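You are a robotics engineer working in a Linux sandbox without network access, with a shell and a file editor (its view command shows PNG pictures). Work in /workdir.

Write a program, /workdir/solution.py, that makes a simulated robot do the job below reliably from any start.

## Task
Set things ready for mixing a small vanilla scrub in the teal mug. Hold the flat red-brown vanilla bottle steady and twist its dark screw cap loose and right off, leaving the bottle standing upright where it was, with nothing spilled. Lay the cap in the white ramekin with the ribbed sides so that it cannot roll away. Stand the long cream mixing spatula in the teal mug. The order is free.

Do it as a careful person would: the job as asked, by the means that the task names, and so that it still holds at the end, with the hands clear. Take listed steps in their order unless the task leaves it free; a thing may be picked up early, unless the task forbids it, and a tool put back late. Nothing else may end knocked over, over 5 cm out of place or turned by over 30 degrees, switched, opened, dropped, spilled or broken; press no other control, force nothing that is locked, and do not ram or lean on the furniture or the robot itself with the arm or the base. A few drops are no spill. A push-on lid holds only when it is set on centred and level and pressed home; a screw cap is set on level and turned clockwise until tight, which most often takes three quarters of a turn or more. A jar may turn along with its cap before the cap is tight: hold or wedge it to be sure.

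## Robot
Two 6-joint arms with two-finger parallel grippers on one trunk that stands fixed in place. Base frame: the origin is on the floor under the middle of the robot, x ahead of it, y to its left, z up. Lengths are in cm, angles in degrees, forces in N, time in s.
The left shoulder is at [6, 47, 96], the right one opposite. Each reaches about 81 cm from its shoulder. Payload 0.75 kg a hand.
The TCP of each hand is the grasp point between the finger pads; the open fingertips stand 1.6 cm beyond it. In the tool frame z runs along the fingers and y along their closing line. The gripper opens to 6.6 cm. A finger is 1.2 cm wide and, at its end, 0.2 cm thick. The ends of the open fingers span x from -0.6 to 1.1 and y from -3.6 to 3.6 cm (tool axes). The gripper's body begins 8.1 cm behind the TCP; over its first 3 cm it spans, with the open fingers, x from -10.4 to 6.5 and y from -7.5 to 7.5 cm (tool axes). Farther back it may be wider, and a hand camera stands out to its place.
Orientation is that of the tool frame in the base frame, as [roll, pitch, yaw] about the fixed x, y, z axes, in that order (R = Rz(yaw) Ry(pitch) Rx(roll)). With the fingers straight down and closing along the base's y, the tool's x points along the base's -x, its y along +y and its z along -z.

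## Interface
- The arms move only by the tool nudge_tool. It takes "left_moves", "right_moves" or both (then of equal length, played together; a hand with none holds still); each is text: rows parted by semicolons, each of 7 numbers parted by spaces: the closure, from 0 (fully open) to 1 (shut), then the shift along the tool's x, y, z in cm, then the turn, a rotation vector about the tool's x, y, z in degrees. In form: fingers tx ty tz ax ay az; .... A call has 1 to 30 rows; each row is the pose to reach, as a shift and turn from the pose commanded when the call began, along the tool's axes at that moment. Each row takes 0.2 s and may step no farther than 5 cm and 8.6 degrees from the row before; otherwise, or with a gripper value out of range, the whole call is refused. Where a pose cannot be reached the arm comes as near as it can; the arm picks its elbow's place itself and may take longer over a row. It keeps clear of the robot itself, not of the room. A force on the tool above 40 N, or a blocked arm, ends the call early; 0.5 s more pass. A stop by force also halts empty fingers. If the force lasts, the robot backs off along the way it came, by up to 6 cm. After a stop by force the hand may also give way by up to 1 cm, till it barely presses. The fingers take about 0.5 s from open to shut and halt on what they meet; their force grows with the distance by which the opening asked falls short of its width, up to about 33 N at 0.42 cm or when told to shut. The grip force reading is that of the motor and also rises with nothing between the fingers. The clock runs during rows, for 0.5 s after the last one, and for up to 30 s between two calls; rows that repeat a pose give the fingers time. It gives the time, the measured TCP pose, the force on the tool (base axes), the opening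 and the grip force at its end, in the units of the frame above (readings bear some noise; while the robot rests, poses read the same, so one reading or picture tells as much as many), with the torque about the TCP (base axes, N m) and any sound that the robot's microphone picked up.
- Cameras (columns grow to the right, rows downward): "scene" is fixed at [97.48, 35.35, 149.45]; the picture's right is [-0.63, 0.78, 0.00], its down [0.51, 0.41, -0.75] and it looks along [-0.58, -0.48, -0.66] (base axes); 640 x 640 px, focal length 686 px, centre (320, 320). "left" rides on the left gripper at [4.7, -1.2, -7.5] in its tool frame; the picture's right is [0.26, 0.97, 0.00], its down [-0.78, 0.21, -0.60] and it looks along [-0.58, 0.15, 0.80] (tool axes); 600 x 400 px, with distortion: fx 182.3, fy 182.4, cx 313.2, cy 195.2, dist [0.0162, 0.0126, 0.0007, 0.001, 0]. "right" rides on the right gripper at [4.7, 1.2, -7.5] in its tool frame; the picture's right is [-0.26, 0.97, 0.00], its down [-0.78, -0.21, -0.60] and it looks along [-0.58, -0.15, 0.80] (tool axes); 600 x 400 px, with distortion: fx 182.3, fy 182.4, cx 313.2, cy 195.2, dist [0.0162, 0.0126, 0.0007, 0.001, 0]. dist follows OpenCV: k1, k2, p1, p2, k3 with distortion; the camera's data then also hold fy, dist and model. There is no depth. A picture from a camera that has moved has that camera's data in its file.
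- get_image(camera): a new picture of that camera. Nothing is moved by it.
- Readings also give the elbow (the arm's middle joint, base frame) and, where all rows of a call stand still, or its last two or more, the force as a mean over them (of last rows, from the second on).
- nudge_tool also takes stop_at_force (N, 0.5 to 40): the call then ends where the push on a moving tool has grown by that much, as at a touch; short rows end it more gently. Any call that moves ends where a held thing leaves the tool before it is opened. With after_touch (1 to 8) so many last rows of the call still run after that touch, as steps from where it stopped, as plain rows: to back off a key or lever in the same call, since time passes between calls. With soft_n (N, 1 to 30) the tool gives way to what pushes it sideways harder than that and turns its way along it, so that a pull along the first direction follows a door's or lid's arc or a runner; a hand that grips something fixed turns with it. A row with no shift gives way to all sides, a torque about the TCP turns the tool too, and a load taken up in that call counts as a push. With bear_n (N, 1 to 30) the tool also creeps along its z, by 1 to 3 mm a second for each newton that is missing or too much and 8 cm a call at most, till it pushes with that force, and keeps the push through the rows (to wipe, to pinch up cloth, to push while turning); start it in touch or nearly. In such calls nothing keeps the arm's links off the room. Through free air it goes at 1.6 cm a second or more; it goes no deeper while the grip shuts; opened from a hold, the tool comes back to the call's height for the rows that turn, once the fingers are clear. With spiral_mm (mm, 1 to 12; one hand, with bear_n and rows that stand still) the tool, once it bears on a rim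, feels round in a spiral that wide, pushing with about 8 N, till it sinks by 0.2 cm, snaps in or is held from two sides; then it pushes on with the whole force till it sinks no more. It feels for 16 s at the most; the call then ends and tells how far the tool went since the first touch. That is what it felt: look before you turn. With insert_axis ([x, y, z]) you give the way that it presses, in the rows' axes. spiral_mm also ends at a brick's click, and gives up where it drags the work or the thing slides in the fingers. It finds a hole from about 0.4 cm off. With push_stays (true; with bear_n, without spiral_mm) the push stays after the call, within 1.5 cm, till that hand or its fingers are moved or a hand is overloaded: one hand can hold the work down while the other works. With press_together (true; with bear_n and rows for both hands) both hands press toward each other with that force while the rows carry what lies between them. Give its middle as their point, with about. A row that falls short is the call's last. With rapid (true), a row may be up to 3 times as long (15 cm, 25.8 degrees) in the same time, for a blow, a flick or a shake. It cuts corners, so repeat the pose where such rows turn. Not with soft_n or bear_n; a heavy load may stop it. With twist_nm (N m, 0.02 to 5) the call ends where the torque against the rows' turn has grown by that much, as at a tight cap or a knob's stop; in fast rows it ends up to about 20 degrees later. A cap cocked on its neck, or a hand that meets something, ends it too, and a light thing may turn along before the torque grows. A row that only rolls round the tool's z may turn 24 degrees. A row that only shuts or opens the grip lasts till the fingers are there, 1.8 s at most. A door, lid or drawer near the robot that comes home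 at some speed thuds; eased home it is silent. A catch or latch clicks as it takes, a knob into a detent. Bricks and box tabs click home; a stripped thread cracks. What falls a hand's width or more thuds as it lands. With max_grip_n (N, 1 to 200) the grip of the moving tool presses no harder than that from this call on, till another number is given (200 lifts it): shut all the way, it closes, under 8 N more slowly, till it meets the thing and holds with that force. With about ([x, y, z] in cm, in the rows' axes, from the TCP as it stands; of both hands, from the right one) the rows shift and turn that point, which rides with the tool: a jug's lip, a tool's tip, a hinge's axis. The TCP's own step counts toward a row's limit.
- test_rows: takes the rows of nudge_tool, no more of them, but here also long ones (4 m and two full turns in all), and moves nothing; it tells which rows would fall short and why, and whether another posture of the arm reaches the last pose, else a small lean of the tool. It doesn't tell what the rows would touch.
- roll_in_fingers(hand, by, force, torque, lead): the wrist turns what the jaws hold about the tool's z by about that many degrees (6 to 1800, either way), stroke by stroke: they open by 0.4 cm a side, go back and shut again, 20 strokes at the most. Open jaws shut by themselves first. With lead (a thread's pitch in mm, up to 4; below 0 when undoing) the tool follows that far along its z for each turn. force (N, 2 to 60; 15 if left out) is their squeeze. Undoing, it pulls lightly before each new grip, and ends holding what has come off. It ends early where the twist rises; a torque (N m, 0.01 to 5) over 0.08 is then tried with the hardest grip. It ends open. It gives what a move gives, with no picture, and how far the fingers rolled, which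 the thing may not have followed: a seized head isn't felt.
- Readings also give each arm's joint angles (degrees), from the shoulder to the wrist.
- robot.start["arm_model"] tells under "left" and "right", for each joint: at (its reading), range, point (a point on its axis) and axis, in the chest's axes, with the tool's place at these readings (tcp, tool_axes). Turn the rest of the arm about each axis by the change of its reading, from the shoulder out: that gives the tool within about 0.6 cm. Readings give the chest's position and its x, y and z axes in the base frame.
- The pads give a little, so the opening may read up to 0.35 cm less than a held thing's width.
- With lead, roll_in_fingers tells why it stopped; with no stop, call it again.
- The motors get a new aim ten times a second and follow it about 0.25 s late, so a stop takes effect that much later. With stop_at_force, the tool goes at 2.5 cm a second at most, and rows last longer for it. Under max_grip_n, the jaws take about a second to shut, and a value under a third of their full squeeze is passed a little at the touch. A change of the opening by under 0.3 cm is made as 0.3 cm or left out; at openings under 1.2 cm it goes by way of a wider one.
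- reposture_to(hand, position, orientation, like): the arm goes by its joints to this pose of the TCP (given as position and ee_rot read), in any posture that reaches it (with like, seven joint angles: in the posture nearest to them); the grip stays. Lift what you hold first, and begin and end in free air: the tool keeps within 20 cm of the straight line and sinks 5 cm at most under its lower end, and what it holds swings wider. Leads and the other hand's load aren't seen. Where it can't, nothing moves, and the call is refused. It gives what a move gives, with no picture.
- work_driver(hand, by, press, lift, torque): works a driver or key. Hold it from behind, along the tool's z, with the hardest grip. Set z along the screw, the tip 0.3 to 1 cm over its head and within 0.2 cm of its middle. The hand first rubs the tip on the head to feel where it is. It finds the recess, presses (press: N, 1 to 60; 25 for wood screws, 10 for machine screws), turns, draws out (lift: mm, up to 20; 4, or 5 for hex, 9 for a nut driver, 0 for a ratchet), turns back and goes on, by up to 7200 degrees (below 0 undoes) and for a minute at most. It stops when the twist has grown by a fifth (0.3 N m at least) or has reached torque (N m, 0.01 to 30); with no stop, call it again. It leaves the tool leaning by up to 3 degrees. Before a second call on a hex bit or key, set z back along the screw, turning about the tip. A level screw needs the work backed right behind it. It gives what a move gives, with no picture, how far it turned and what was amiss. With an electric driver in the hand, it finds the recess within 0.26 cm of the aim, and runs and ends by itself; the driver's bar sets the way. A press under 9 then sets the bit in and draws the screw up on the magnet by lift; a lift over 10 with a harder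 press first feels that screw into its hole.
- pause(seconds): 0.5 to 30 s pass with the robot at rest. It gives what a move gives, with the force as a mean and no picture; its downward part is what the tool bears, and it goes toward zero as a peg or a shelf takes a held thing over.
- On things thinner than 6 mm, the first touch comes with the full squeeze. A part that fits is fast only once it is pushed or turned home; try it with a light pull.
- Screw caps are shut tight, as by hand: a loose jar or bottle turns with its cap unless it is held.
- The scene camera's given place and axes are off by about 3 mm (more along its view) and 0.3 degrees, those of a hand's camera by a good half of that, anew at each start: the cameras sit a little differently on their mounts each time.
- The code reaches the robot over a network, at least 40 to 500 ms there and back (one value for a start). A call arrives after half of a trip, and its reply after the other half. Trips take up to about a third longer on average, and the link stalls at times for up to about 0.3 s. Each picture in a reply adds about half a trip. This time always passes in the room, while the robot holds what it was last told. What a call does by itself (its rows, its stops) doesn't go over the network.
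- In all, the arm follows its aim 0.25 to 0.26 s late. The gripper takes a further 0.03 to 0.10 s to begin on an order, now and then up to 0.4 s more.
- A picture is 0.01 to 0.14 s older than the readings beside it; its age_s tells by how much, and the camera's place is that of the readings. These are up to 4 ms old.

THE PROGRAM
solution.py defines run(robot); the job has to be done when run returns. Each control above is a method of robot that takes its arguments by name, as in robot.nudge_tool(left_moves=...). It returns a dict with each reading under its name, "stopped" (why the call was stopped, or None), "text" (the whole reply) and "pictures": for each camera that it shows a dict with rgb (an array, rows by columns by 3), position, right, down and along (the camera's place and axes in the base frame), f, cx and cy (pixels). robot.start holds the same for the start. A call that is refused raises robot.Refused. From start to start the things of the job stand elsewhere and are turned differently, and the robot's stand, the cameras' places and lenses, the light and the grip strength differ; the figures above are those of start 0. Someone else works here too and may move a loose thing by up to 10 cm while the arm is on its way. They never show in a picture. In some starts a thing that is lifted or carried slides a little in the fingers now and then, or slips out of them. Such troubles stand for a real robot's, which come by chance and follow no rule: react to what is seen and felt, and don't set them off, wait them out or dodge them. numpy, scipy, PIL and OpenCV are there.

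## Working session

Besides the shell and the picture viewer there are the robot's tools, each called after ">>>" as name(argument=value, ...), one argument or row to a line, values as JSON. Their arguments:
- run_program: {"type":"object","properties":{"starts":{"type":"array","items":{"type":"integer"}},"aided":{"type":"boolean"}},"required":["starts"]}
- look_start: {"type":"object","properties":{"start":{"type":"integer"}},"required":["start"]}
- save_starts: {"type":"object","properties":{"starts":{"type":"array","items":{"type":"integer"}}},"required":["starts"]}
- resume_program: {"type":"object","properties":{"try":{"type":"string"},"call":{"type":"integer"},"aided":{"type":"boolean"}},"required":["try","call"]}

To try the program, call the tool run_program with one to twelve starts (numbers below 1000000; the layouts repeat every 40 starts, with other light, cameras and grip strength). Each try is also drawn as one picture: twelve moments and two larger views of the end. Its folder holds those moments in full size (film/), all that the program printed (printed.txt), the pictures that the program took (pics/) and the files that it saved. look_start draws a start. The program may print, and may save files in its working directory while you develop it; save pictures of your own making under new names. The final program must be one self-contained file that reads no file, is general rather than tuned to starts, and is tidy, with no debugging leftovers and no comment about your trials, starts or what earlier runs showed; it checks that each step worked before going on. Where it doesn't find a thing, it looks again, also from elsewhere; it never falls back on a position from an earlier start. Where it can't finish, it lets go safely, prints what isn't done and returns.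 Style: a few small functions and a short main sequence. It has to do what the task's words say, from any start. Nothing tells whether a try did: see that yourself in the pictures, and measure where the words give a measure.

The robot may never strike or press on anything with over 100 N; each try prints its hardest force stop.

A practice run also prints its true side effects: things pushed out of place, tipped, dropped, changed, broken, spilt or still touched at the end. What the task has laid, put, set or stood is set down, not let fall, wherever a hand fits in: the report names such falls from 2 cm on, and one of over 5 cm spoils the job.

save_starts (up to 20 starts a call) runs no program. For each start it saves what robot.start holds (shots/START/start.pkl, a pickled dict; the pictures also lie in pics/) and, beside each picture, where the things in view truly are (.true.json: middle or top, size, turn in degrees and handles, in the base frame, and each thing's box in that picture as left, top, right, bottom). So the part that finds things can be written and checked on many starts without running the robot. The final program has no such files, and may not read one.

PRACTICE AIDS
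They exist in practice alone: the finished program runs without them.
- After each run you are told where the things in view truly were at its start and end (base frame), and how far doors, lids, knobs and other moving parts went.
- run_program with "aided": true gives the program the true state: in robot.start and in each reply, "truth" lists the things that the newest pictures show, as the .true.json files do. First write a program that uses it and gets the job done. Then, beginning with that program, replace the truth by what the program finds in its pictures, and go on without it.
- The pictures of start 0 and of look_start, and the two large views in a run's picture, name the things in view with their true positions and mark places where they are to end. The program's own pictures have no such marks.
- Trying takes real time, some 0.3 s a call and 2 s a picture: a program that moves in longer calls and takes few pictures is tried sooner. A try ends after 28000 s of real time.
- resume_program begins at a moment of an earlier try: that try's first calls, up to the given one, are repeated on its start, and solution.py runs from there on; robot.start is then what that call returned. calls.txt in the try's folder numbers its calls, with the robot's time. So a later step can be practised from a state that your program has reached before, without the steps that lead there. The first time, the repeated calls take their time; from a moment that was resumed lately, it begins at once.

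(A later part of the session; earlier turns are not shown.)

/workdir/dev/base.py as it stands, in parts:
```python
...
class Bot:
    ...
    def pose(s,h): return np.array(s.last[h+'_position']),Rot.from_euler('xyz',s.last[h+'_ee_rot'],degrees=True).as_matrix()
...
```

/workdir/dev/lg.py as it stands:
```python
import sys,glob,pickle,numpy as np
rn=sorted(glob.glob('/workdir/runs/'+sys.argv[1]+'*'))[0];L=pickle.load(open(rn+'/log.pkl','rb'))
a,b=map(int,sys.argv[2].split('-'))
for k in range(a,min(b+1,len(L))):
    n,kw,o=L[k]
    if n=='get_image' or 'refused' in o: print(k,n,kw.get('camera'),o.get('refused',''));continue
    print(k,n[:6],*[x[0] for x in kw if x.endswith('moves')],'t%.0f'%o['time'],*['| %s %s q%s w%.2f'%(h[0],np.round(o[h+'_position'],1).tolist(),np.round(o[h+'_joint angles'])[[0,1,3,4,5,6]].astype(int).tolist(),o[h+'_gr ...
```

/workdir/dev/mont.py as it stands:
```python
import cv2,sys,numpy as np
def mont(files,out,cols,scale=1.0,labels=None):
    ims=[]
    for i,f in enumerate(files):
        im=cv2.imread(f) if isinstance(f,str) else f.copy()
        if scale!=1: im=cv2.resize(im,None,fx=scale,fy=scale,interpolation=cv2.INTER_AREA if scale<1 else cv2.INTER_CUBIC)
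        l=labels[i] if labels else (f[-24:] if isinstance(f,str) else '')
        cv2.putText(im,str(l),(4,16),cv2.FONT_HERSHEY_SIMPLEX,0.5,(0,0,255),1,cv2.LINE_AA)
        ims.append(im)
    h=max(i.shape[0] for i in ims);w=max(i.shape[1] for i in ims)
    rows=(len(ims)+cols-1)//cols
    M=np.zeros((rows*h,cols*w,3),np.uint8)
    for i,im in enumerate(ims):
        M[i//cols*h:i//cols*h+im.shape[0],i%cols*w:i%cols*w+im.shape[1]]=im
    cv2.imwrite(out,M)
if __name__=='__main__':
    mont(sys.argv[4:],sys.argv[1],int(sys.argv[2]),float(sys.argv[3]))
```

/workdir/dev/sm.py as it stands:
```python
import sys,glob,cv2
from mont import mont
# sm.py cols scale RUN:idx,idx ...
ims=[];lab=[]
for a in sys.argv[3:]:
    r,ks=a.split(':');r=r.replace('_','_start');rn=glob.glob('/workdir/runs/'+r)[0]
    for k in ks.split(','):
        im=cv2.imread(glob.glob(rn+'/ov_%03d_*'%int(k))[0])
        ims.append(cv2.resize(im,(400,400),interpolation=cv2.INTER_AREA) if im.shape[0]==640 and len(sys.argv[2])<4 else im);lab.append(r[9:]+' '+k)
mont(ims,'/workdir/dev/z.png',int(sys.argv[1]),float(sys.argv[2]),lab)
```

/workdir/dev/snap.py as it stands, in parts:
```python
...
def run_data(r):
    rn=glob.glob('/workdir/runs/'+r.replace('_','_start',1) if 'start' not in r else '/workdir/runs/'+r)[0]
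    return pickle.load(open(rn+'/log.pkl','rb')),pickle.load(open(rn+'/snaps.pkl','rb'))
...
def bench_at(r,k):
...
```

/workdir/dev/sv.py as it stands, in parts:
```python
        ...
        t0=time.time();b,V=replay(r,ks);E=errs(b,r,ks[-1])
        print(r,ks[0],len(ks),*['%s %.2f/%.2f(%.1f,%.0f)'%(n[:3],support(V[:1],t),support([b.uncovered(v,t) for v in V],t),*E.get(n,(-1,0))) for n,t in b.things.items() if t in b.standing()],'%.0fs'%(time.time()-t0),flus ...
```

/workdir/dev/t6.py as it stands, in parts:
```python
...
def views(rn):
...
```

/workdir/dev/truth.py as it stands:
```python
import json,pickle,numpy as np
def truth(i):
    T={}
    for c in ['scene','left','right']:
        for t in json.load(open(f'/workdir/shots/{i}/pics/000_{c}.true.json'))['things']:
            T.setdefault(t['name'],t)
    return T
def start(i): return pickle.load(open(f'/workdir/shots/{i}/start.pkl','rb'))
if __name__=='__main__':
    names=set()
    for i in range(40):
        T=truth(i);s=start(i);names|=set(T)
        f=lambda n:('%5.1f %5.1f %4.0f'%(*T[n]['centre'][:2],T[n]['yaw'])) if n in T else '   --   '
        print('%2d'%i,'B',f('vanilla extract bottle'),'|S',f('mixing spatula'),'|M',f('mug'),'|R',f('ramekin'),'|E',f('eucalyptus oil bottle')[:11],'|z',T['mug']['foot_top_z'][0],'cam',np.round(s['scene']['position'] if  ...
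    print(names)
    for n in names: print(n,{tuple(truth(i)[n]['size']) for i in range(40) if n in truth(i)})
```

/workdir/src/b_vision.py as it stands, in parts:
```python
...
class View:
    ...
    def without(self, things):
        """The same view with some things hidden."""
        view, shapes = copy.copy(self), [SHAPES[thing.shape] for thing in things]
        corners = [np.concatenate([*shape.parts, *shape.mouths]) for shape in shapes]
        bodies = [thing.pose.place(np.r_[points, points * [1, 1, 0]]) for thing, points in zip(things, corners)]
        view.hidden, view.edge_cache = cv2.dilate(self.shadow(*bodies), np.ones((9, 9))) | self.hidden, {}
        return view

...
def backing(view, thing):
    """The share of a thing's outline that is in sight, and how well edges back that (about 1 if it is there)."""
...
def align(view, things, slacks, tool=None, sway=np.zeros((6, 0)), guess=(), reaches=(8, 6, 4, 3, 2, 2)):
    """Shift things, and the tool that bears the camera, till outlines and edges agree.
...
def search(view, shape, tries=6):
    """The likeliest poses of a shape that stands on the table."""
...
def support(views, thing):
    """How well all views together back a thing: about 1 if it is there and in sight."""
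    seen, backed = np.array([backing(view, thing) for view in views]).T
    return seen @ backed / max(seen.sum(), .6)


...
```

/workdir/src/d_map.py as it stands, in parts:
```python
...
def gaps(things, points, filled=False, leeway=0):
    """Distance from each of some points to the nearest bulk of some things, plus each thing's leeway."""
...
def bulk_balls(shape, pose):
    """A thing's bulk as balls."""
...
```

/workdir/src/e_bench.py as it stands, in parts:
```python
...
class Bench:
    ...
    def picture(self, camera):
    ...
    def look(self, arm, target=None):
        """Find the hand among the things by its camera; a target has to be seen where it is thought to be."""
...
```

>>> run_program(
  starts=[107,101,113,114,115,116,117,118,120],
  aided=true,
)

```text
start 107: the program ran to its end; ended at 336 s after 180 calls; force stops 0; side effects: none; picture: runs/034_start107/film.png
truly, at the start (base frame, cm): vanilla extract bottle middle [56.7, 8.6, 81.1], turned 144.0 degrees; vanilla cap middle [56.7, 8.6, 85.8], turned 144.0 degrees; table ramekin top [32.0, 2.8, 76.8], turned -102.0 degrees; mixing spatula middle [52.1, 16.8, 76.2], turned 45.0 degrees; mug middle [41.6, -5.9, 80.7], turned 31.0 degrees; ramekin middle [32.0, 2.8, 78.3], turned -102.0 degrees; lid middle [48.8, 24.0, 83.4], turned -25.0 degrees; eucalyptus oil bottle middle [48.8, 24.0, 80.0], turned -25.0 degrees; gift jar lid middle [60.5, 18.0, 81.1], turned -45.0 degrees; gift jar lid middle [57.6, 31.5, 81.1], turned -5.0 degrees
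truly, at the end (base frame, cm): vanilla extract bottle middle [57.0, 8.3, 81.1], turned 143.0 degrees; vanilla cap middle [31.4, 2.3, 77.5], turned 117.0 degrees; table ramekin top [32.0, 2.8, 76.8], turned -102.0 degrees; mixing spatula middle [39.8, -4.9, 83.9], turned -81.0 degrees; mug middle [41.6, -5.9, 80.7], turned 31.0 degrees; lid middle [48.8, 24.0, 83.4], turned -25.0 degrees; eucalyptus oil bottle middle [48.8, 24.0, 80.0], turned -25.0 degrees; gift jar lid middle [57.6, 31.5, 81.1], turned -5.0 degrees; small gift jar middle [57.6, 31.5, 78.8], turned -5.0 degrees; gift jar lid middle [60.4, 18.1, 81.1], turned -45.0 degrees; ramekin middle [32.0, 2.8, 78.3], turned -102.0 degrees; small gift jar middle [60.4, 18.1, 78.8], turned -45.0 degrees
truly, parts that move: dial turns from 0 (shut) to 355 (open) degrees: 0 at the start, 0 to 0 on the way, 0 at the end
Done: the cap is in the ramekin.
Done: the spatula is in the mug.

start 101: the program ran to its end; ended at 379 s after 223 calls; force stops 0; side effects: none; picture: runs/034_start101/film.png
truly, at the start (base frame, cm): vanilla extract bottle middle [53.2, 6.4, 81.1], turned 51.0 degrees; vanilla cap middle [53.2, 6.4, 85.8], turned 51.0 degrees; table ramekin top [30.1, 4.7, 76.8], turned -53.0 degrees; mixing spatula middle [43.1, 15.7, 76.2], turned 130.0 degrees; mug middle [49.1, -13.8, 80.7], turned -138.0 degrees; lid middle [48.8, 24.0, 83.4], turned -25.0 degrees; eucalyptus oil bottle middle [48.8, 24.0, 80.0], turned -25.0 degrees; ramekin middle [30.1, 4.7, 78.3], turned -53.0 degrees; gift jar lid middle [57.6, 31.5, 81.1], turned -5.0 degrees; gift jar lid middle [60.5, 18.0, 81.1], turned -45.0 degrees; small gift jar middle [57.6, 31.5, 78.8], turned -5.0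 degrees; small gift jar middle [60.5, 18.0, 78.8], turned -45.0 degrees; lid middle [71.8, 13.1, 83.4], turned -60.0 degrees; dial middle [67.2, 42.4, 80.8], turned to 0.0 degrees (shut 0.0, open 355.0); tea tree oil bottle middle [71.8, 13.1, 80.0], turned -60.0 degrees
truly, at the end (base frame, cm): vanilla extract bottle middle [53.2, 6.6, 81.1], turned 51.0 degrees; vanilla cap middle [30.4, 4.3, 77.5], turned -118.0 degrees; table ramekin top [30.2, 4.6, 76.8], turned -53.0 degrees; mixing spatula middle [51.8, -14.1, 83.9], turned 131.0 degrees; mug middle [49.1, -13.8, 80.7], turned -138.0 degrees; lid middle [48.8, 24.0, 83.4], turned -25.0 degrees; eucalyptus oil bottle middle [48.8, 24.0, 80.0], turned -25.0 degrees; gift jar lid middle [57.6, 31.5, 81.1], turned -5.0 degrees; small gift jar middle [57.6, 31.5, 78.8], turned -5.0 degrees; ramekin middle [30.2, 4.6, 78.3], turned -53.0 degrees; gift jar lid middle [60.5, 18.0, 81.1], turned -45.0 degrees; small gift jar middle [60.5, 18.0, 78.8], turned -45.0 degrees; dial middle [67.2, 42.4, 80.8], turned to 0.0 degrees (shut 0.0, open 355.0)
truly, parts that move: dial turns from 0 (shut) to 355 (open) degrees: 0 at the start, 0 to 0 on the way, 0 at the end
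Done: the cap is in the ramekin.
Done: the spatula is in the mug.

start 113: the program ran to its end; ended at 363 s after 232 calls; force stops 0; side effects: none; picture: runs/034_start113/film.png
truly, at the start (base frame, cm): vanilla extract bottle middle [46.0, 16.0, 81.1], turned 71.0 degrees; vanilla cap middle [46.0, 16.0, 85.8], turned 71.0 degrees; table ramekin top [32.7, 1.5, 76.8], turned 50.0 degrees; mixing spatula middle [56.5, 8.4, 76.2], turned -43.0 degrees; mug middle [53.0, -11.8, 80.7], turned 154.0 degrees; lid middle [48.8, 24.0, 83.4], turned -25.0 degrees; eucalyptus oil bottle middle [48.8, 24.0, 80.0], turned -25.0 degrees; ramekin middle [32.7, 1.5, 78.3], turned 50.0 degrees; gift jar lid middle [57.6, 31.5, 81.1], turned -5.0 degrees; gift jar lid middle [60.5, 18.0, 81.1], turned -45.0 degrees; small gift jar middle [57.6, 31.5, 78.8], turned -5.0 degrees; small gift jar middle [60.5, 18.0, 78.8], turned -45.0 degrees; lid middle [71.8, 13.1, 83.4], turned -60.0 degrees; tea tree oil bottle middle [71.8, 13.1, 80.0], turned -60.0 degrees; dial middle [67.2, 42.4, 80.8], turned to 0.0 degrees (shut 0.0, open 355.0)
truly, at the end (base frame, cm): vanilla extract bottle middle [46.3, 16.2, 81.1], turned 70.0 degrees; vanilla cap middle [33.5, 2.2, 77.5], turned 60.0 degrees; table ramekin top [32.7, 1.5, 76.8], turned 50.0 degrees; mixing spatula middle [52.8, -11.7, 83.9], turned -23.0 degrees; mug middle [53.0, -11.8, 80.7], turned 154.0 degrees; lid middle [48.8, 24.0, 83.4], turned -25.0 degrees; eucalyptus oil bottle middle [48.8, 24.0, 80.0], turned -25.0 degrees; gift jar lid middle [57.6, 31.5, 81.1], turned -5.0 degrees; small gift jar middle [57.6, 31.5, 78.8], turned -5.0 degrees; gift jar lid middle [60.5, 18.0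, 81.1], turned -45.0 degrees; ramekin middle [32.7, 1.5, 78.3], turned 50.0 degrees; small gift jar middle [60.5, 18.0, 78.8], turned -45.0 degrees
truly, parts that move: dial turns from 0 (shut) to 355 (open) degrees: 0 at the start, 0 to 0 on the way, 0 at the end
Done: the cap is in the ramekin.
Trouble: the spatula is no longer where it was
Done: the spatula is in the mug.

start 114: the program ran to its end; ended at 477 s after 286 calls; force stops 0; side effects: none; picture: runs/034_start114/film.png
truly, at the start (base frame, cm): vanilla extract bottle middle [51.8, 5.3, 81.1], turned -19.0 degrees; vanilla cap middle [51.8, 5.3, 85.8], turned -19.0 degrees; table ramekin top [35.9, 1.3, 76.8], turned -96.0 degrees; mixing spatula middle [52.1, 16.8, 76.2], turned 45.0 degrees; mug middle [61.7, -17.8, 80.7], turned -58.0 degrees; lid middle [48.8, 24.0, 83.4], turned -25.0 degrees; eucalyptus oil bottle middle [48.8, 24.0, 80.0], turned -25.0 degrees; gift jar lid middle [57.6, 31.5, 81.1], turned -5.0 degrees; ramekin middle [35.9, 1.3, 78.3], turned -96.0 degrees; gift jar lid middle [60.5, 18.0, 81.1], turned -45.0 degrees; small gift jar middle [57.6, 31.5, 78.8], turned -5.0 degrees; small gift jar middle [60.5, 18.0, 78.8], turned -45.0 degrees; lid middle [71.8, 13.1, 83.4], turned -60.0 degrees; dial middle [67.2, 42.4, 80.8], turned to 0.0 degrees (shut 0.0, open 355.0); tea tree oil bottle middle [71.8, 13.1, 80.0], turned -60.0 degrees
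truly, at the end (base frame, cm): vanilla extract bottle middle [52.9, 5.4, 81.1], turned -20.0 degrees; vanilla cap middle [35.9, 2.1, 77.5], turned 66.0 degrees; table ramekin top [35.7, 1.6, 76.8], turned -97.0 degrees; mixing spatula middle [59.3, -15.0, 83.9], turned -43.0 degrees; mug middle [61.7, -17.8, 80.7], turned -58.0 degrees; lid middle [48.8, 24.0, 83.4], turned -25.0 degrees; eucalyptus oil bottle middle [48.8, 24.0, 80.0], turned -25.0 degrees; gift jar lid middle [57.6, 31.5, 81.1], turned -5.0 degrees; small gift jar middle [57.6, 31.5, 78.8], turned -5.0 degrees; gift jar lid middle [60.5, 18.0, 81.1], turned -45.0 degrees; ramekin middle [35.7, 1.6, 78.3], turned -97.0 degrees; small gift jar middle [60.5, 18.0, 78.8], turned -45.0 degrees
truly, parts that move: dial turns from 0 (shut) to 355 (open) degrees: 0 at the start, 0 to 0 on the way, 0 at the end
Trouble: the left arm cannot reach where it should go
Done: the cap is in the ramekin.
Trouble: the spatula is no longer where it was
Done: the spatula is in the mug.

start 115: the program ran to its end; ended at 351 s after 213 calls; force stops 0; side effects: none; picture: runs/034_start115/film.png
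truly, at the start (base frame, cm): vanilla extract bottle middle [58.6, 3.1, 81.1], turned 101.0 degrees; vanilla cap middle [58.6, 3.1, 85.8], turned 101.0 degrees; table ramekin top [35.8, 15.1, 76.8], turned -163.0 degrees; mixing spatula middle [50.8, 8.9, 76.2], turned 64.0 degrees; mug middle [52.5, -17.6, 80.7], turned -43.0 degrees; ramekin middle [35.8, 15.1, 78.3], turned -163.0 degrees; lid middle [48.8, 24.1, 83.4], turned -25.0 degrees; eucalyptus oil bottle middle [48.8, 24.1, 80.0], turned -25.0 degrees; gift jar lid middle [60.5, 18.1, 81.1], turned -45.0 degrees; gift jar lid middle [57.6, 31.5, 81.1], turned -5.0 degrees; small gift jar middle [60.5, 18.1, 78.8], turned -45.0 degrees; small gift jar middle [57.6, 31.5, 78.8], turned -5.0 degrees
truly, at the end (base frame, cm): vanilla extract bottle middle [59.0, 3.1, 81.1], turned 101.0 degrees; vanilla cap middle [36.3, 16.3, 77.5], turned 85.0 degrees; table ramekin top [35.7, 15.1, 76.8], turned -163.0 degrees; mixing spatula middle [53.2, -16.7, 83.9], turned 176.0 degrees; mug middle [52.5, -17.6, 80.7], turned -43.0 degrees; lid middle [48.8, 24.1, 83.4], turned -25.0 degrees; eucalyptus oil bottle middle [48.8, 24.1, 80.0], turned -25.0 degrees; ramekin middle [35.7, 15.1, 78.3], turned -163.0 degrees; gift jar lid middle [57.6, 31.5, 81.1], turned -5.0 degrees; small gift jar middle [57.6, 31.5, 78.8], turned -5.0 degrees; gift jar lid middle [60.5, 18.1, 81.1], turned -45.0 degrees; small gift jar middle [60.5, 18.1, 78.8], turned -45.0 degrees
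truly, parts that move: dial turns from 0 (shut) to 355 (open) degrees: 0 at the start, 0 to 0 on the way, 0 at the end
Done: the cap is in the ramekin.
Done: the spatula is in the mug.

start 116: the program ran to its end; ended at 325 s after 181 calls; force stops 0; side effects: none; picture: runs/034_start116/film.png
truly, at the start (base frame, cm): vanilla extract bottle middle [43.7, 2.9, 81.1], turned -84.0 degrees; vanilla cap middle [43.7, 2.9, 85.8], turned -84.0 degrees; table ramekin top [31.4, 20.0, 76.8], turned 91.0 degrees; mixing spatula middle [44.0, 17.5, 76.2], turned -69.0 degrees; mug middle [33.1, -7.3, 80.7], turned -149.0 degrees; lid middle [51.5, 17.5, 83.4], turned -70.0 degrees; eucalyptus oil bottle middle [51.5, 17.5, 80.0], turned -70.0 degrees; ramekin middle [31.4, 20.0, 78.3], turned 91.0 degrees; gift jar lid middle [63.0, 16.5, 81.1], turned -50.0 degrees; lid middle [60.0, -6.5, 83.4], turned -105.0 degrees; gift jar lid middle [55.5, 5.0, 81.1], turned -90.0 degrees; small gift jar middle [63.0, 16.5, 78.8], turned -50.0 degrees; tea tree oil bottle middle [60.0, -6.5, 80.0], turned -105.0 degrees; lid middle [63.5, -13.5, 83.4], turned -80.0 degrees; small gift jar middle [55.5, 5.0, 78.8], turned -90.0 degrees; lavender oil bottle middle [63.5, -13.5, 80.0], turned -80.0 degrees
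truly, at the end (base frame, cm): vanilla extract bottle middle [43.8, 2.6, 81.1], turned -84.0 degrees; vanilla cap middle [31.2, 19.9, 77.5], turned 46.0 degrees; table ramekin top [31.4, 20.0, 76.8], turned 91.0 degrees; mixing spatula middle [34.1, -8.3, 83.9], turned 75.0 degrees; mug middle [33.1, -7.3, 80.7], turned -149.0 degrees; ramekin middle [31.4, 20.0, 78.3], turned 91.0 degrees; lid middle [51.5, 17.5, 83.4], turned -70.0 degrees; eucalyptus oil bottle middle [51.5, 17.5, 80.0], turned -70.0 degrees; metal screw band middle [58.5, -30.1, 76.8], turned -60.0 degrees; flat metal lid middle [58.5, -30.2, 76.1], turned -76.0 degrees; honey bottle middle [61.6, -40.9, 78.8], turned -66.0 degrees; lid middle [63.5, -13.5, 83.4], turned -80.0 degrees; gift jar lid middle [55.5, 5.0, 81.1], turned -90.0 degrees; lid middle [60.0, -6.5, 83.4], turned -105.0 degrees; quilted glass jar middle [61.1, -49.9, 81.1], turned -90.0 degrees
truly, parts that move: dial turns from 0 (shut) to 355 (open) degrees: 0 at the start, 0 to 0 on the way, 0 at the end
Done: the cap is in the ramekin.
Done: the spatula is in the mug.

start 117: the program ran to its end; ended at 296 s after 173 calls; force stops 0; side effects: none; picture: runs/034_start117/film.png
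truly, at the start (base frame, cm): vanilla extract bottle middle [42.8, 13.8, 81.1], turned 150.0 degrees; vanilla cap middle [42.8, 13.8, 85.8], turned 150.0 degrees; table ramekin top [32.5, 18.7, 76.8], turned 40.0 degrees; mixing spatula middle [46.6, 29.9, 76.2], turned -60.0 degrees; mug middle [64.5, 11.6, 80.7], turned -122.0 degrees; ramekin middle [32.5, 18.7, 78.3], turned 40.0 degrees; lid middle [48.8, 38.2, 83.4], turned -25.0 degrees; eucalyptus oil bottle middle [48.8, 38.2, 80.0], turned -25.0 degrees
truly, at the end (base frame, cm): vanilla extract bottle middle [42.9, 14.0, 81.1], turned 150.0 degrees; vanilla cap middle [32.4, 18.8, 77.5], turned 178.0 degrees; table ramekin top [32.5, 18.7, 76.8], turned 40.0 degrees; mixing spatula middle [64.5, 14.9, 83.8], turned -59.0 degrees; mug middle [64.5, 11.6, 80.7], turned -122.0 degrees; lid middle [48.8, 38.2, 83.4], turned -25.0 degrees; ramekin middle [32.5, 18.7, 78.3], turned 40.0 degrees; eucalyptus oil bottle middle [48.8, 38.2, 80.0], turned -25.0 degrees; gift jar lid middle [60.5, 32.2, 81.1], turned -45.0 degrees; small gift jar middle [60.5, 32.2, 78.8], turned -45.0 degrees
truly, parts that move: dial turns from 0 (shut) to 355 (open) degrees: 0 at the start, 0 to 0 on the way, 0 at the end
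Done: the cap is in the ramekin.
Done: the spatula is in the mug.

start 118: the program ran to its end; ended at 514 s after 254 calls; force stops 0; side effects: none; picture: runs/034_start118/film.png
truly, at the start (base frame, cm): vanilla extract bottle middle [41.7, 9.1, 81.1], turned -163.0 degrees; vanilla cap middle [41.7, 9.1, 85.8], turned -163.0 degrees; table ramekin top [36.5, -1.1, 76.8], turned 8.0 degrees; mixing spatula middle [52.1, 16.8, 76.2], turned 45.0 degrees; mug middle [56.3, -14.1, 80.7], turned -102.0 degrees; lid middle [48.8, 24.0, 83.4], turned -25.0 degrees; eucalyptus oil bottle middle [48.8, 24.0, 80.0], turned -25.0 degrees; gift jar lid middle [57.6, 31.5, 81.1], turned -5.0 degrees; small gift jar middle [57.6, 31.5, 78.8], turned -5.0 degrees; gift jar lid middle [60.5, 18.0, 81.1], turned -45.0 degrees; ramekin middle [36.5, -1.1, 78.3], turned 8.0 degrees; small gift jar middle [60.5, 18.0, 78.8], turned -45.0 degrees; dial middle [67.2, 42.4, 80.8], turned to 0.0 degrees (shut 0.0, open 355.0); lid middle [71.8, 13.1, 83.4], turned -60.0 degrees; kitchen timer middle [67.2, 42.4, 77.7], turned -20.0 degrees; white sugar tub lid middle [76.4, 30.4, 83.2], turned -51.0 degrees
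truly, at the end (base frame, cm): vanilla extract bottle middle [41.9, 8.8, 81.1], turned -163.0 degrees; vanilla cap middle [36.6, -1.4, 77.5], turned 150.0 degrees; table ramekin top [36.5, -1.1, 76.8], turned 8.0 degrees; mixing spatula middle [54.7, -11.7, 83.9], turned -16.0 degrees; mug middle [56.3, -14.1, 80.7], turned -102.0 degrees; lid middle [48.8, 24.0, 83.4], turned -25.0 degrees; eucalyptus oil bottle middle [48.8, 24.0, 80.0], turned -25.0 degrees; gift jar lid middle [57.6, 31.5, 81.1], turned -5.0 degrees; small gift jar middle [57.6, 31.5, 78.8], turned -5.0 degrees; gift jar lid middle [60.5, 18.0, 81.1], turned -45.0 degrees; small gift jar middle [60.5, 18.0, 78.8], turned -45.0 degrees; ramekin middle [36.5, -1.1, 78.3], turned 8.0 degrees
truly, parts that move: dial turns from 0 (shut) to 355 (open) degrees: 0 at the start, 0 to 0 on the way, 0 at the end
Done: the cap is in the ramekin.
Done: the spatula is in the mug.

start 120: the program ran to its end; ended at 334 s after 196 calls; force stops 0; side effects: none; picture: runs/034_start120/film.png
truly, at the start (base frame, cm): vanilla extract bottle middle [51.0, -3.7, 81.1], turned 7.0 degrees; vanilla cap middle [51.0, -3.7, 85.8], turned 7.0 degrees; table ramekin top [39.0, 10.3, 76.8], turned 83.0 degrees; mixing spatula middle [49.3, 17.5, 76.2], turned 132.0 degrees; mug middle [67.6, -21.6, 80.7], turned -40.0 degrees; ramekin middle [39.0, 10.3, 78.3], turned 83.0 degrees; lid middle [55.9, 24.0, 83.4], turned -25.0 degrees; eucalyptus oil bottle middle [55.9, 24.0, 80.0], turned -25.0 degrees; gift jar lid middle [67.5, 18.0, 81.1], turned -45.0 degrees; small gift jar middle [67.5, 18.0, 78.8], turned -45.0 degrees; gift jar lid middle [64.7, 31.5, 81.1], turned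 -5.0 degrees
truly, at the end (base frame, cm): vanilla extract bottle middle [51.2, -3.9, 81.1], turned 7.0 degrees; vanilla cap middle [39.8, 11.3, 77.5], turned 7.0 degrees; table ramekin top [38.9, 10.1, 76.8], turned 83.0 degrees; mixing spatula middle [65.9, -22.4, 83.9], turned 78.0 degrees; mug middle [67.6, -21.6, 80.7], turned -40.0 degrees; lid middle [55.9, 24.0, 83.4], turned -25.0 degrees; ramekin middle [38.9, 10.1, 78.3], turned 83.0 degrees; eucalyptus oil bottle middle [55.9, 24.0, 80.0], turned -25.0 degrees; gift jar lid middle [64.7, 31.5, 81.1], turned -5.0 degrees; small gift jar middle [64.7, 31.5, 78.8], turned -5.0 degrees
truly, parts that move: dial turns from 0 (shut) to 355 (open) degrees: 0 at the start, 0 to 0 on the way, 0 at the end
Done: the cap is in the ramekin.
Done: the spatula is in the mug.
```

```bash
cd /workdir && grep -v "missing\|check \|look \|swing" runs/034_start114/notes.txt | cut -c1-200 | head -70; cd dev; cat near.py | head -30; python near.py 033 034 2>&1 | tail -40
```

```text
[5] find mug 1 1.147454385706222 [ 61.33 -16.05  76.  ]
[5] find bottle 1 0.9657124917106701 [52.31  5.57 76.  ]
[5] find ramekin 1 1.0855027759660867 [36.42  1.6  76.  ]
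[5] find spatula 1 0.6798337011884327 [52.6  17.14 76.  ]
[8] find spatula 1 0.6818747852193728 [52.61 17.15 76.  ]
[12] find spatula 1 0.6786844761306814 [52.6  17.13 76.  ]
[16] find spatula 1 0.6749532605132439 [52.61 17.15 76.  ]
[23] find spatula 1 0.6771201336120908 [52.6  17.13 76.  ]
[27] find spatula 1 0.6827422801420548 [52.61 17.14 76.  ]
[31] find spatula 1 0.681747573241207 [52.6  17.15 76.  ]
[35] doubtful []
[35] find spatula 9 0.6806883921757285 [52.3  17.01 76.  ]
[35] plan_uncapping 50.8 ('right', 4.6, np.float64(68.0), array([0., 0., 0.]), True)
[38] crossed right [-0.1  -1.06  0.55 -0.78  0.47  0.68] 4
[47] at [ 0.11 -0.05 -0.08  0.03 -0.09  0.07]
[48] took capped bottle 4.56 [ 0.03 -0.02 -0.07  0.07 -0.09  0.3 ] ext [52.0, 5.2, 81.1] -19.0 cap [52.0, 5.2, 85.8] -19.0 pat [52.1, 16.8, 76.2] 45.0
[59] stroke 0 2.22 [ 0.04 -0.22 -0.19] ext [52.5, 5.2, 81.1] -20.0 cap [52.5, 5.2, 85.8] -20.0 pat [52.1, 16.8, 76.2] 45.0
[60] turned [-0.04 -0.28 -0.13] [ 0.41 -0.07 -0.11] ext [52.5, 5.2, 81.1] -20.0 cap [52.5, 5.1, 85.8] 30.0 pat [52.1, 16.8, 76.2] 45.0
[65] unsettled left [ 0.19 -0.14  1.   -0.5  -0.74 -0.11] [-0.12  3.04 -0.32 -0.32  0.35  0.21]
[66] unsettled left [ 0.1  -0.2   0.76 -0.63 -0.43 -0.16] [-0.13  1.7   2.37 -0.21 -1.   -0.36]
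[68] stroke 50.0 2.25 [-0.03 -0.14  0.78] ext [52.7, 5.1, 81.1] -20.0 cap [52.7, 5.0, 85.8] 30.0 pat [52.1, 16.8, 76.2] 45.0
[69] turned [-0.13 -0.17  0.82] [ 0.5  -0.04  0.01] ext [52.6, 5.1, 81.1] -20.0 cap [52.7, 5.1, 85.9] 80.0 pat [52.1, 16.8, 76.2] 45.0
[70] TROUBLE the left arm cannot reach where it should go
[72] let_go [0.98 2.16 2.56 3.96 5.31]
[76] let_go [ 2.57  9.07  6.1   6.71 11.82]
[82] crossed right [ 0.13  1.27 -0.5   0.13  0.03 -0.63] 3
[85] find mug 1 1.1679220589661496 [ 61.33 -16.05  76.  ]
[85] find bottle 1 0.9420114292219863 [53.02  5.43 76.  ]
[85] find ramekin 1 1.0777478277713142 [36.42  1.6  76.  ]
[85] find spatula 1 0.6796382996952623 [52.6  17.14 76.  ]
[88] find spatula 1 0.6774975869716795 [52.6  17.15 76.  ]
[92] find spatula 1 0.6763105546175583 [52.6  17.13 76.  ]
[96] find spatula 1 0.6755068910090587 [52.6  17.13 76.  ]
[103] find spatula 1 0.6786372800581507 [52.61 17.14 76.  ]
[107] find spatula 1 0.6803761332400813 [52.6  17.14 76.  ]
[111] find spatula 1 0.6788519921623968 [52.6  17.14 76.  ]
[115] doubtful []
[115] find spatula 9 0.8480024957782365 [52.6  17.18 76.  ]
[115] plan_uncapping 62.8 ('right', 4.6, np.float64(60.0), array([0., 0., 0.]), True)
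[118] crossed right [ 0.04 -1.08  0.76  1.23  0.51 -1.3 ] 4
[126] at [-0.11 -0.03  0.01 -0.61 -0.14  0.15]
[127] took capped bottle 4.56 [ 0.01  0.08  0.02 -0.13 -0.4   0.05] ext [52.8, 5.2, 81.2] -20.0 cap [52.8, 5.1, 86.0] 80.0 pat [52.1, 16.8, 76.2] 45.0
[138] stroke 100.0 2.19 [ 0.26 -0.11 -0.1 ] ext [53.0, 5.2, 81.1] -20.0 cap [53.0, 5.2, 85.9] 80.0 pat [52.1, 16.8, 76.2] 45.0
[139] turned [ 0.33 -0.14  0.04] [ 0.14  0.04 -0.07] ext [53.0, 5.2, 81.1] -20.0 cap [53.0, 5.2, 86.0] 129.0 pat [52.1, 16.8, 76.2] 45.0
[145] stroke 150.0 2.13 [ 0.06 -0.03  0.25] ext [52.9, 5.3, 81.1] -20.0 cap [52.9, 5.3, 86.0] 128.0 pat [52.1, 16.8, 76.2] 45.0
[146] turned [ 0.08 -0.08  0.24] [ 0.01  0.13 -0.06] ext [52.9, 5.3, 81.1] -20.0 cap [52.9, 5.3, 86.0] 178.0 pat [52.1, 16.8, 76.2] 45.0
[150] stroke 200.0 2.19 [0.06 0.03 0.04] ext [52.8, 5.4, 81.1] -20.0 cap [52.8, 5.4, 86.0] -180.0 pat [52.1, 16.8, 76.2] 45.0
[151] turned [0.08 0.01 0.15] [-0.04  0.25  0.02] ext [52.8, 5.4, 81.1] -20.0 cap [52.8, 5.4, 86.1] -130.0 pat [52.1, 16.8, 76.2] 45.0
[155] stroke 250.0 2.19 [ 0.16  0.02 -0.11] ext [52.8, 5.4, 81.1] -20.0 cap [52.8, 5.4, 86.1] -130.0 pat [52.1, 16.8, 76.2] 45.0
[156] turned [ 0.18 -0.11  0.03] [ 0.    0.17 -0.09] ext [52.9, 5.4, 81.1] -20.0 cap [52.9, 5.3, 86.1] -81.0 pat [52.1, 16.8, 76.2] 45.0
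[160] stroke 300.0 2.16 [ 0.09  0.02 -0.02] ext [52.8, 5.4, 81.1] -20.0 cap [52.8, 5.4, 86.1] -81.0 pat [52.1, 16.8, 76.2] 45.0
[161] turned [ 0.11 -0.04  0.01] [ 0.    0.17 -0.09] ext [52.9, 5.4, 81.1] -20.0 cap [52.8, 5.3, 86.2] -31.0 pat [52.1, 16.8, 76.2] 45.0
[165] stroke 350.0 2.16 [0.09 0.05 0.01] ext [52.8, 5.4, 81.1] -20.0 cap [52.8, 5.4, 86.2] -31.0 pat [52.1, 16.8, 76.2] 45.0
[166] turned [0.15 0.02 0.13] [ 0.    0.17 -0.09] ext [52.9, 5.4, 81.1] -20.0 cap [52.9, 5.4, 86.3] 18.0 pat [52.1, 16.8, 76.2] 45.0
[169] pull 1.34 level 76.01 [-0.13 -0.    1.34] 2.16 ext [52.9, 5.4, 81.1] -20.0 cap [52.7, 5.3, 87.6] 18.0 pat [52.1, 16.8, 76.2] 45.0
[175] let_go [1.68 5.69 4.43 5.13 8.2 ]
[178] crossed right [ 0.12  1.12 -0.33 -0.35 -0.21  0.1 ] 4
[180] put_in 28.1 inf None
[192] stow [ 0.   -0.07  0.04 -0.13 -0.03 -0.17] ext [52.9, 5.4, 81.1] -20.0 cap [36.7, 1.7, 78.3] 70.0 pat [52.1, 16.8, 76.2] 45.0
[194] let_go [ 2.56  4.27  4.6   5.69 10.11]
[200] cap_in left 0.12879741
[200] plan_stowing 55.0 spatula ('left', np.float64(-3.0), np.float64(0.0), None, array([-5., -4., -0.]))
[210] TROUBLE the spatula is no longer where it was
[213] let_go [0.7  1.53 2.23 3.42 4.41]
[218] find mug 1 1.1702607206015416 [ 61.32 -16.05  76.  ]
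[218] find bottle 1 1.0892677269011013 [53.47  5.67 76.  ]
[218] find ramekin 1 1.0981844122146194 [36.28  1.89 76.  ]
[218] find spatula 1 0.8065214870436749 [57.83 23.76 76.  ]
[242] doubtful []
[242] plan_stowing 62.0 spatula ('left', np.float64(-6.0), np.float64(30.0), None, None)
import sys,glob,pickle,numpy as np
for p in sys.argv[1:]:
  for rn in sorted(glob.glob('/workdir/runs/'+p+'*')):
    L=pickle.load(open(rn+'/log.pkl','rb'));first={};out={};F=(0,0)
    for k,(n,kw,o) in enumerate(L):
        for t in o.get('truth',[]):
            if not t.get('centre') or t['name'] in('lid','gift jar lid','small gift jar','mixing spatula'): continue
            nm=t['name'];f=first.setdefault(nm,t);d=np.linalg.norm(np.subtract(t['centre'],f['centre']));ti=abs((t.get('tilt') or 0)-(f.get('tilt') or 0))
            e=out.setdefault(nm,[0,0,0,0])
            if d>e[0]+.05: e[:2]=d,k
            if ti>e[2]: e[2:]=ti,k
    s=[]
    for nm,(d,k,ti,j) in out.items():
        if nm=='vanilla cap': continue
        if 'vanilla' in nm: d=0
        if d>.15 or ti>2: s.append('%s d%.1f@%d t%d@%d'%(nm,d,k,ti,j))
    cap=[t for n,kw,o in L for t in o.get('truth',[]) if t['name']=='vanilla cap']
    print(rn[-11:],'cap tilt',cap[-1].get('tilt') if cap else None,'; '.join(s))
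33_start100 cap tilt 0 
33_start101 cap tilt 90 ramekin d0.2@136 t0@0
33_start105 cap tilt 0 
33_start106 cap tilt 0 ramekin d0.2@132 t0@0
33_start107 cap tilt 0 
33_start110 cap tilt 0 
33_start111 cap tilt 0 
033_start98 cap tilt 0 vanilla extract bottle d0.0@74 t3@78
033_start99 cap tilt 0 
34_start101 cap tilt 0 
34_start107 cap tilt 0 
34_start113 cap tilt 0 
34_start114 cap tilt 0 ramekin d0.4@194 t0@0
34_start115 cap tilt 0 
34_start116 cap tilt 0 
34_start117 cap tilt 0 
34_start118 cap tilt 0 
34_start120 cap tilt 0 ramekin d0.2@120 t0@0
```

```bash
cd /workdir/dev && python lg.py 034_start114 56-71 left; ls ../runs/034_start114 | grep ov_ | head -16 | tr '\n' ' '; python sm.py 3 1.000 034_114:5,9,13,17,24,28
```

```text
56 nudge_ l t110 | l [52.5, 6.3, 88.4] q[34, 60, 27, 22, 85, -62] w4.50 
57 get_image left 
58 nudge_ l t112 | l [52.8, 6.0, 86.8] q[35, 63, 26, 21, 84, -62] w4.50 
59 nudge_ l t113 | l [52.8, 5.8, 86.8] q[35, 63, 26, 22, 84, -62] w2.22 
60 nudge_ l t115 | l [52.6, 5.9, 86.5] q[39, 48, 53, 7, 60, -9] w2.22 
61 nudge_ l t116 | l [52.7, 5.9, 86.5] q[39, 48, 53, 7, 60, -8] w3.81 
62 nudge_ l t118 | l [53.2, 5.7, 87.3] q[35, 65, 20, 22, 87, -61] w3.81 
63 nudge_ l t119 | l [53.0, 5.9, 86.8] q[34, 65, 21, 22, 87, -61] w3.81 
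64 nudge_ l t120 | l [53.2, 5.8, 87.8] q[34, 66, 18, 21, 88, -61] w3.81 
65 nudge_ l t121 | l [52.8, 5.9, 86.0] q[34, 65, 23, 22, 86, -62] w3.81 
66 nudge_ l t122 | l [52.9, 6.0, 86.2] q[34, 65, 23, 21, 86, -62] w3.81 
67 nudge_ l t123 | l [53.1, 5.8, 87.6] q[34, 66, 18, 21, 88, -61] w3.81 
68 nudge_ l t124 | l [52.9, 5.7, 87.8] q[35, 66, 18, 22, 89, -61] w2.25 
69 nudge_ l t127 | l [52.8, 5.8, 87.5] q[39, 48, 52, 7, 61, -9] w2.25 
70 nudge_ l t128 | l [52.8, 5.8, 87.5] q[39, 48, 52, 7, 61, -8] w3.84 
71 nudge_ l t129 | l [52.8, 5.8, 87.5] q[39, 48, 52, 7, 61, -8] w3.84 
ov_005_scene.jpg ov_008_scene.jpg ov_009_left.jpg ov_012_scene.jpg ov_013_left.jpg ov_016_scene.jpg ov_017_left.jpg ov_018_scene.jpg ov_023_scene.jpg ov_024_right.jpg ov_027_scene.jpg ov_028_right.jpg ov_031_scene.jpg ov_032_right.jpg ov_033_scene.jpg ov_041_scene.jpg 
```

View /workdir/dev/z.png

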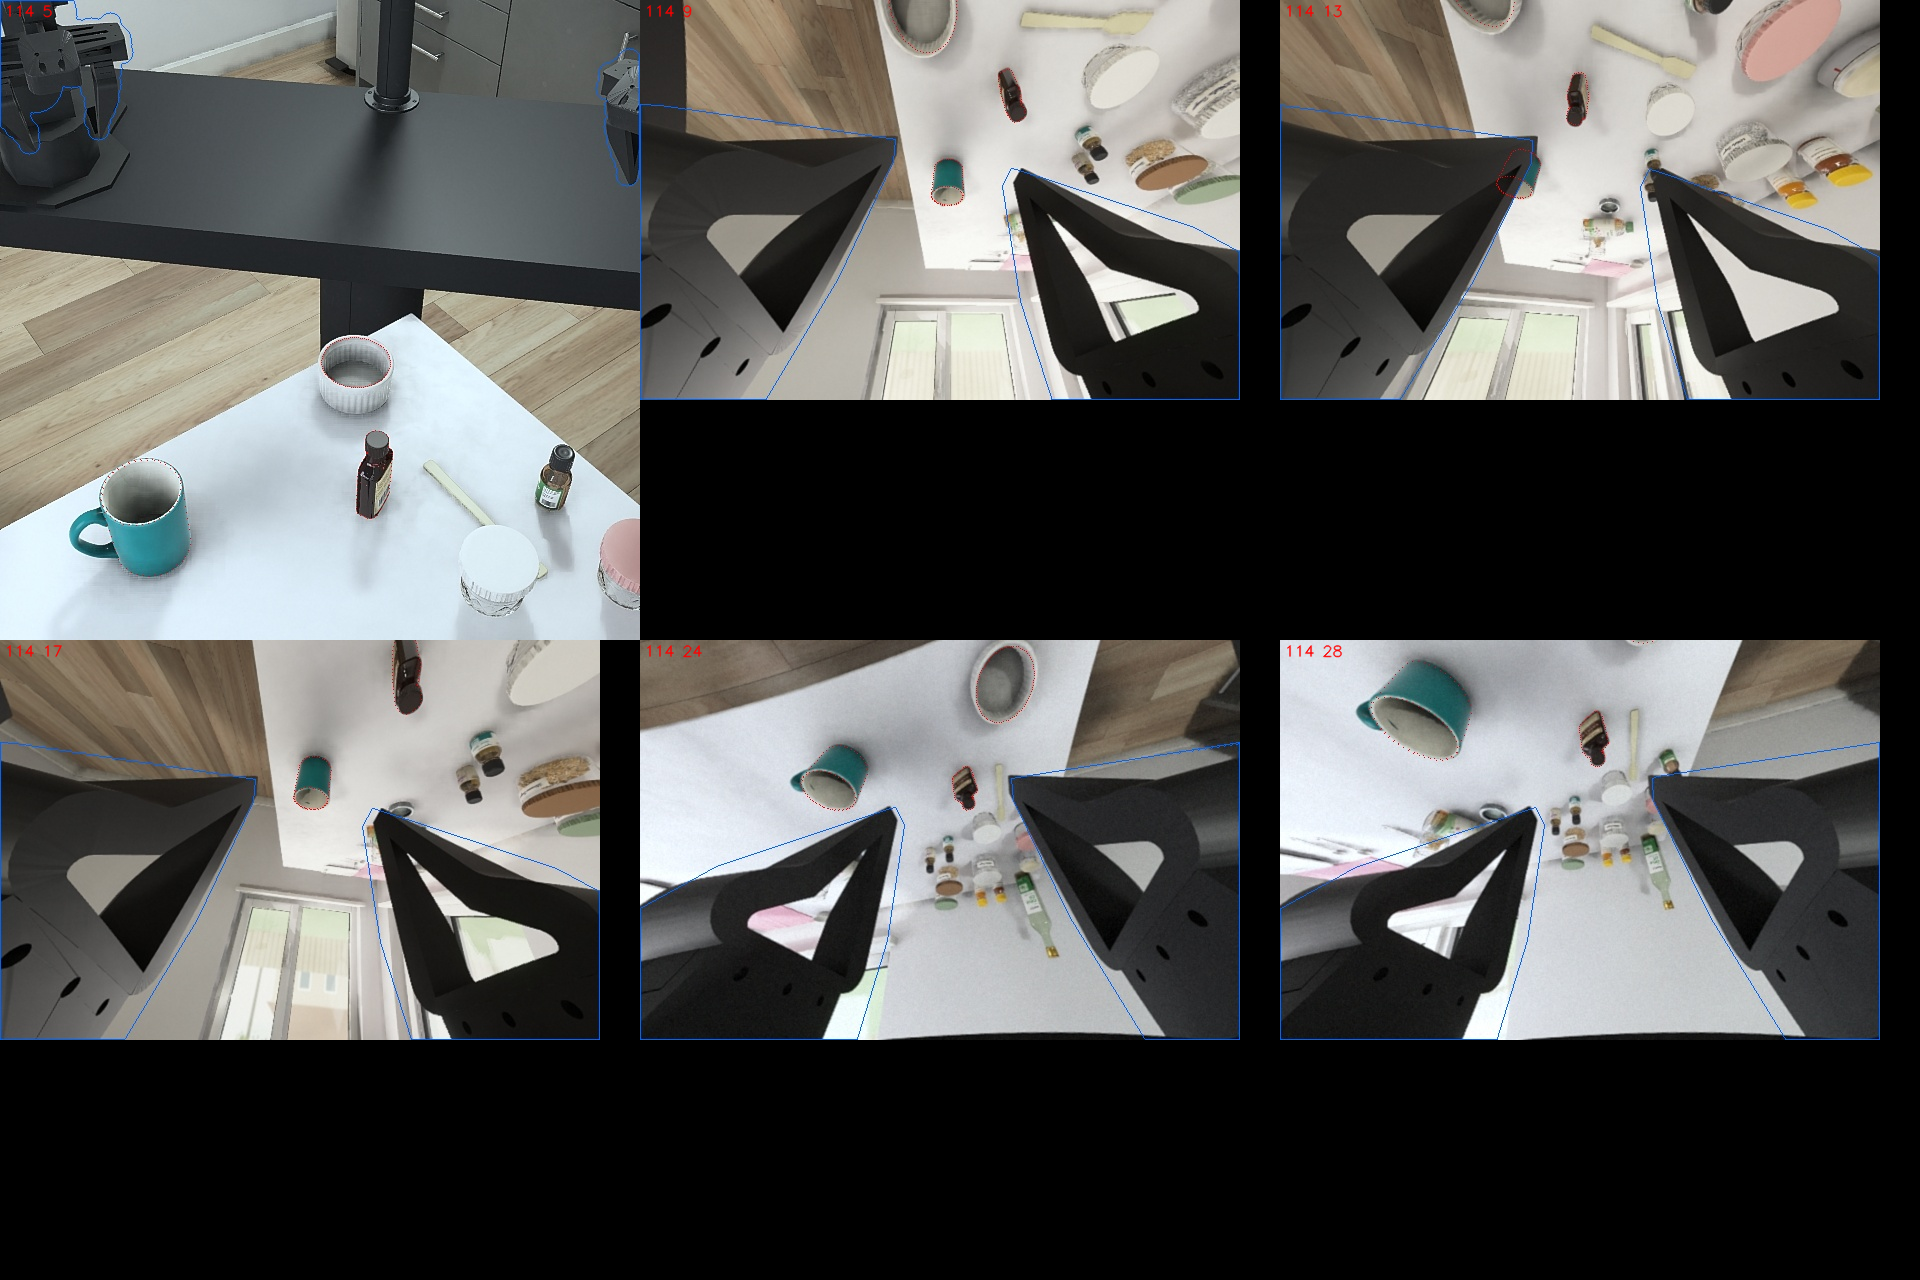

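```bash
cd /workdir/dev && cat > t4.py <<'E'
from snap import *
import lib,re
lib.note=lambda *a:None
names={'mug':'mug','bottle':'vanilla extract bottle','ramekin':'ramekin','spatula':'mixing spatula','cap':'vanilla cap'}
SL=np.array([.5,.5,0,0,0,2])
def loose(views,thing):
    pairs=[]
    for v in views:
        twin=replace(thing);align(v,[twin],[SL],reaches=(6,4,3,2));pairs.append(backing(v,twin))
    seen,backed=np.array(pairs).T
    return seen@backed/max(seen.sum(),.6)
cases=[('034_114',35,'spatula'),('033_107',29,'mug'),('033_107',56,'mug'),('033_110',29,'spatula'),('031_102',29,'ramekin'),('031_102',29,'spatula'),('029_84',29,'ramekin'),('029_85',29,'ramekin'),
 ('032_98',129,'cap'),('032_98',210,'cap'),('032_110',139,'cap'),('032_110',177,'cap'),('032_110',258,'cap'),('032_100',129,'cap'),('029_89',212,'bottle'),('029_89',257,'spatula'),('030_102',191,'spatula'),('030_102',56,'ramekin'),('030_102',110,'ramekin'),('030_129',124,'bottle')]
for r,end,n in cases[int(sys.argv[1])::2]:
    L,S=run_data(r);ks=[k for k in sorted(S) if k<=end and not (S[k]['who']=='tour' and L[k+1][0]=='get_image')][-9:];views=[]
    for k in ks:
        b,s=bench_at(r,k);cam=L[k][1]['camera']
        views.append(b.picture(cam) if cam=='scene' else b.look(b.arms[cam]))
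    t=next((x for _,_,o in L[end::-1]+L[end:] for x in o.get('truth',[]) if x['name']==names[n]),None)
    others=[x for m,x in b.things.items() if m!=n]+([b.handle]+b.clutter if n=='cap' else [])
    vs=[v.without(others) for v in views];shape=b.shapes[n];t0=time.time()
    found=[th for v in vs for th in search(v,shape) if gaps(others,bulk_balls(shape,th.pose)[:,:3],True).min()>0]
    sc=sorted([(support(vs,th),i) for i,th in enumerate(found)],reverse=True);t1=time.time()
    res=[(np.linalg.norm(found[i].pose.p[:2]-t['centre'][:2])<3.5,s0,loose(vs,found[i])) for s0,i in sc[:25]];t2=time.time()
    f=lambda x:'%.2f/%.2f'%tuple(np.max([y[1:] for y in x],0)) if x else '-'
    print(r,end,n,'true',f([x for x in res if x[0]]),'false',f([x for x in res if not x[0]]),'t %.0f %.0f'%(t1-t0,t2-t1),flush=True)
E
(python t4.py 0 > t4a.txt 2>&1 & python t4.py 1 > t4b.txt 2>&1; wait); cat t4a.txt t4b.txt
```

```text
034_114 35 spatula true 0.68/0.90 false - t 28 2
033_107 56 mug true 0.65/0.93 false 0.27/0.34 t 2 1
031_102 29 ramekin true 0.82/0.97 false 0.52/0.56 t 1 1
029_84 29 ramekin true 0.99/1.08 false 0.48/0.52 t 1 1
032_98 129 cap true - false 0.57/0.56 t 2 1
032_110 139 cap true - false 0.80/0.80 t 2 1
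032_110 258 cap true 0.64/0.77 false 0.32/0.37 t 2 1
029_89 212 bottle true - false 0.61/0.67 t 4 1
030_102 191 spatula true 0.70/1.08 false 0.48/0.56 t 32 1
030_102 110 ramekin true - false 0.52/0.52 t 1 1
033_107 29 mug true 0.46/0.88 false 0.25/0.31 t 2 1
033_110 29 spatula true 0.85/0.97 false 0.61/0.62 t 29 2
031_102 29 spatula true 1.02/1.08 false 0.64/0.67 t 31 1
029_85 29 ramekin true 1.04/1.04 false 0.53/0.56 t 1 1
032_98 210 cap true - false 0.55/0.55 t 1 1
032_110 177 cap true 0.67/0.71 false 0.66/0.65 t 2 1
032_100 129 cap true 1.01/1.05 false 0.24/0.31 t 1 1
029_89 257 spatula true 0.77/0.91 false 0.51/0.22 t 27 1
030_102 56 ramekin true - false 0.43/0.52 t 1 1
030_129 124 bottle true 0.44/0.53 false 0.36/0.39 t 2 2
```

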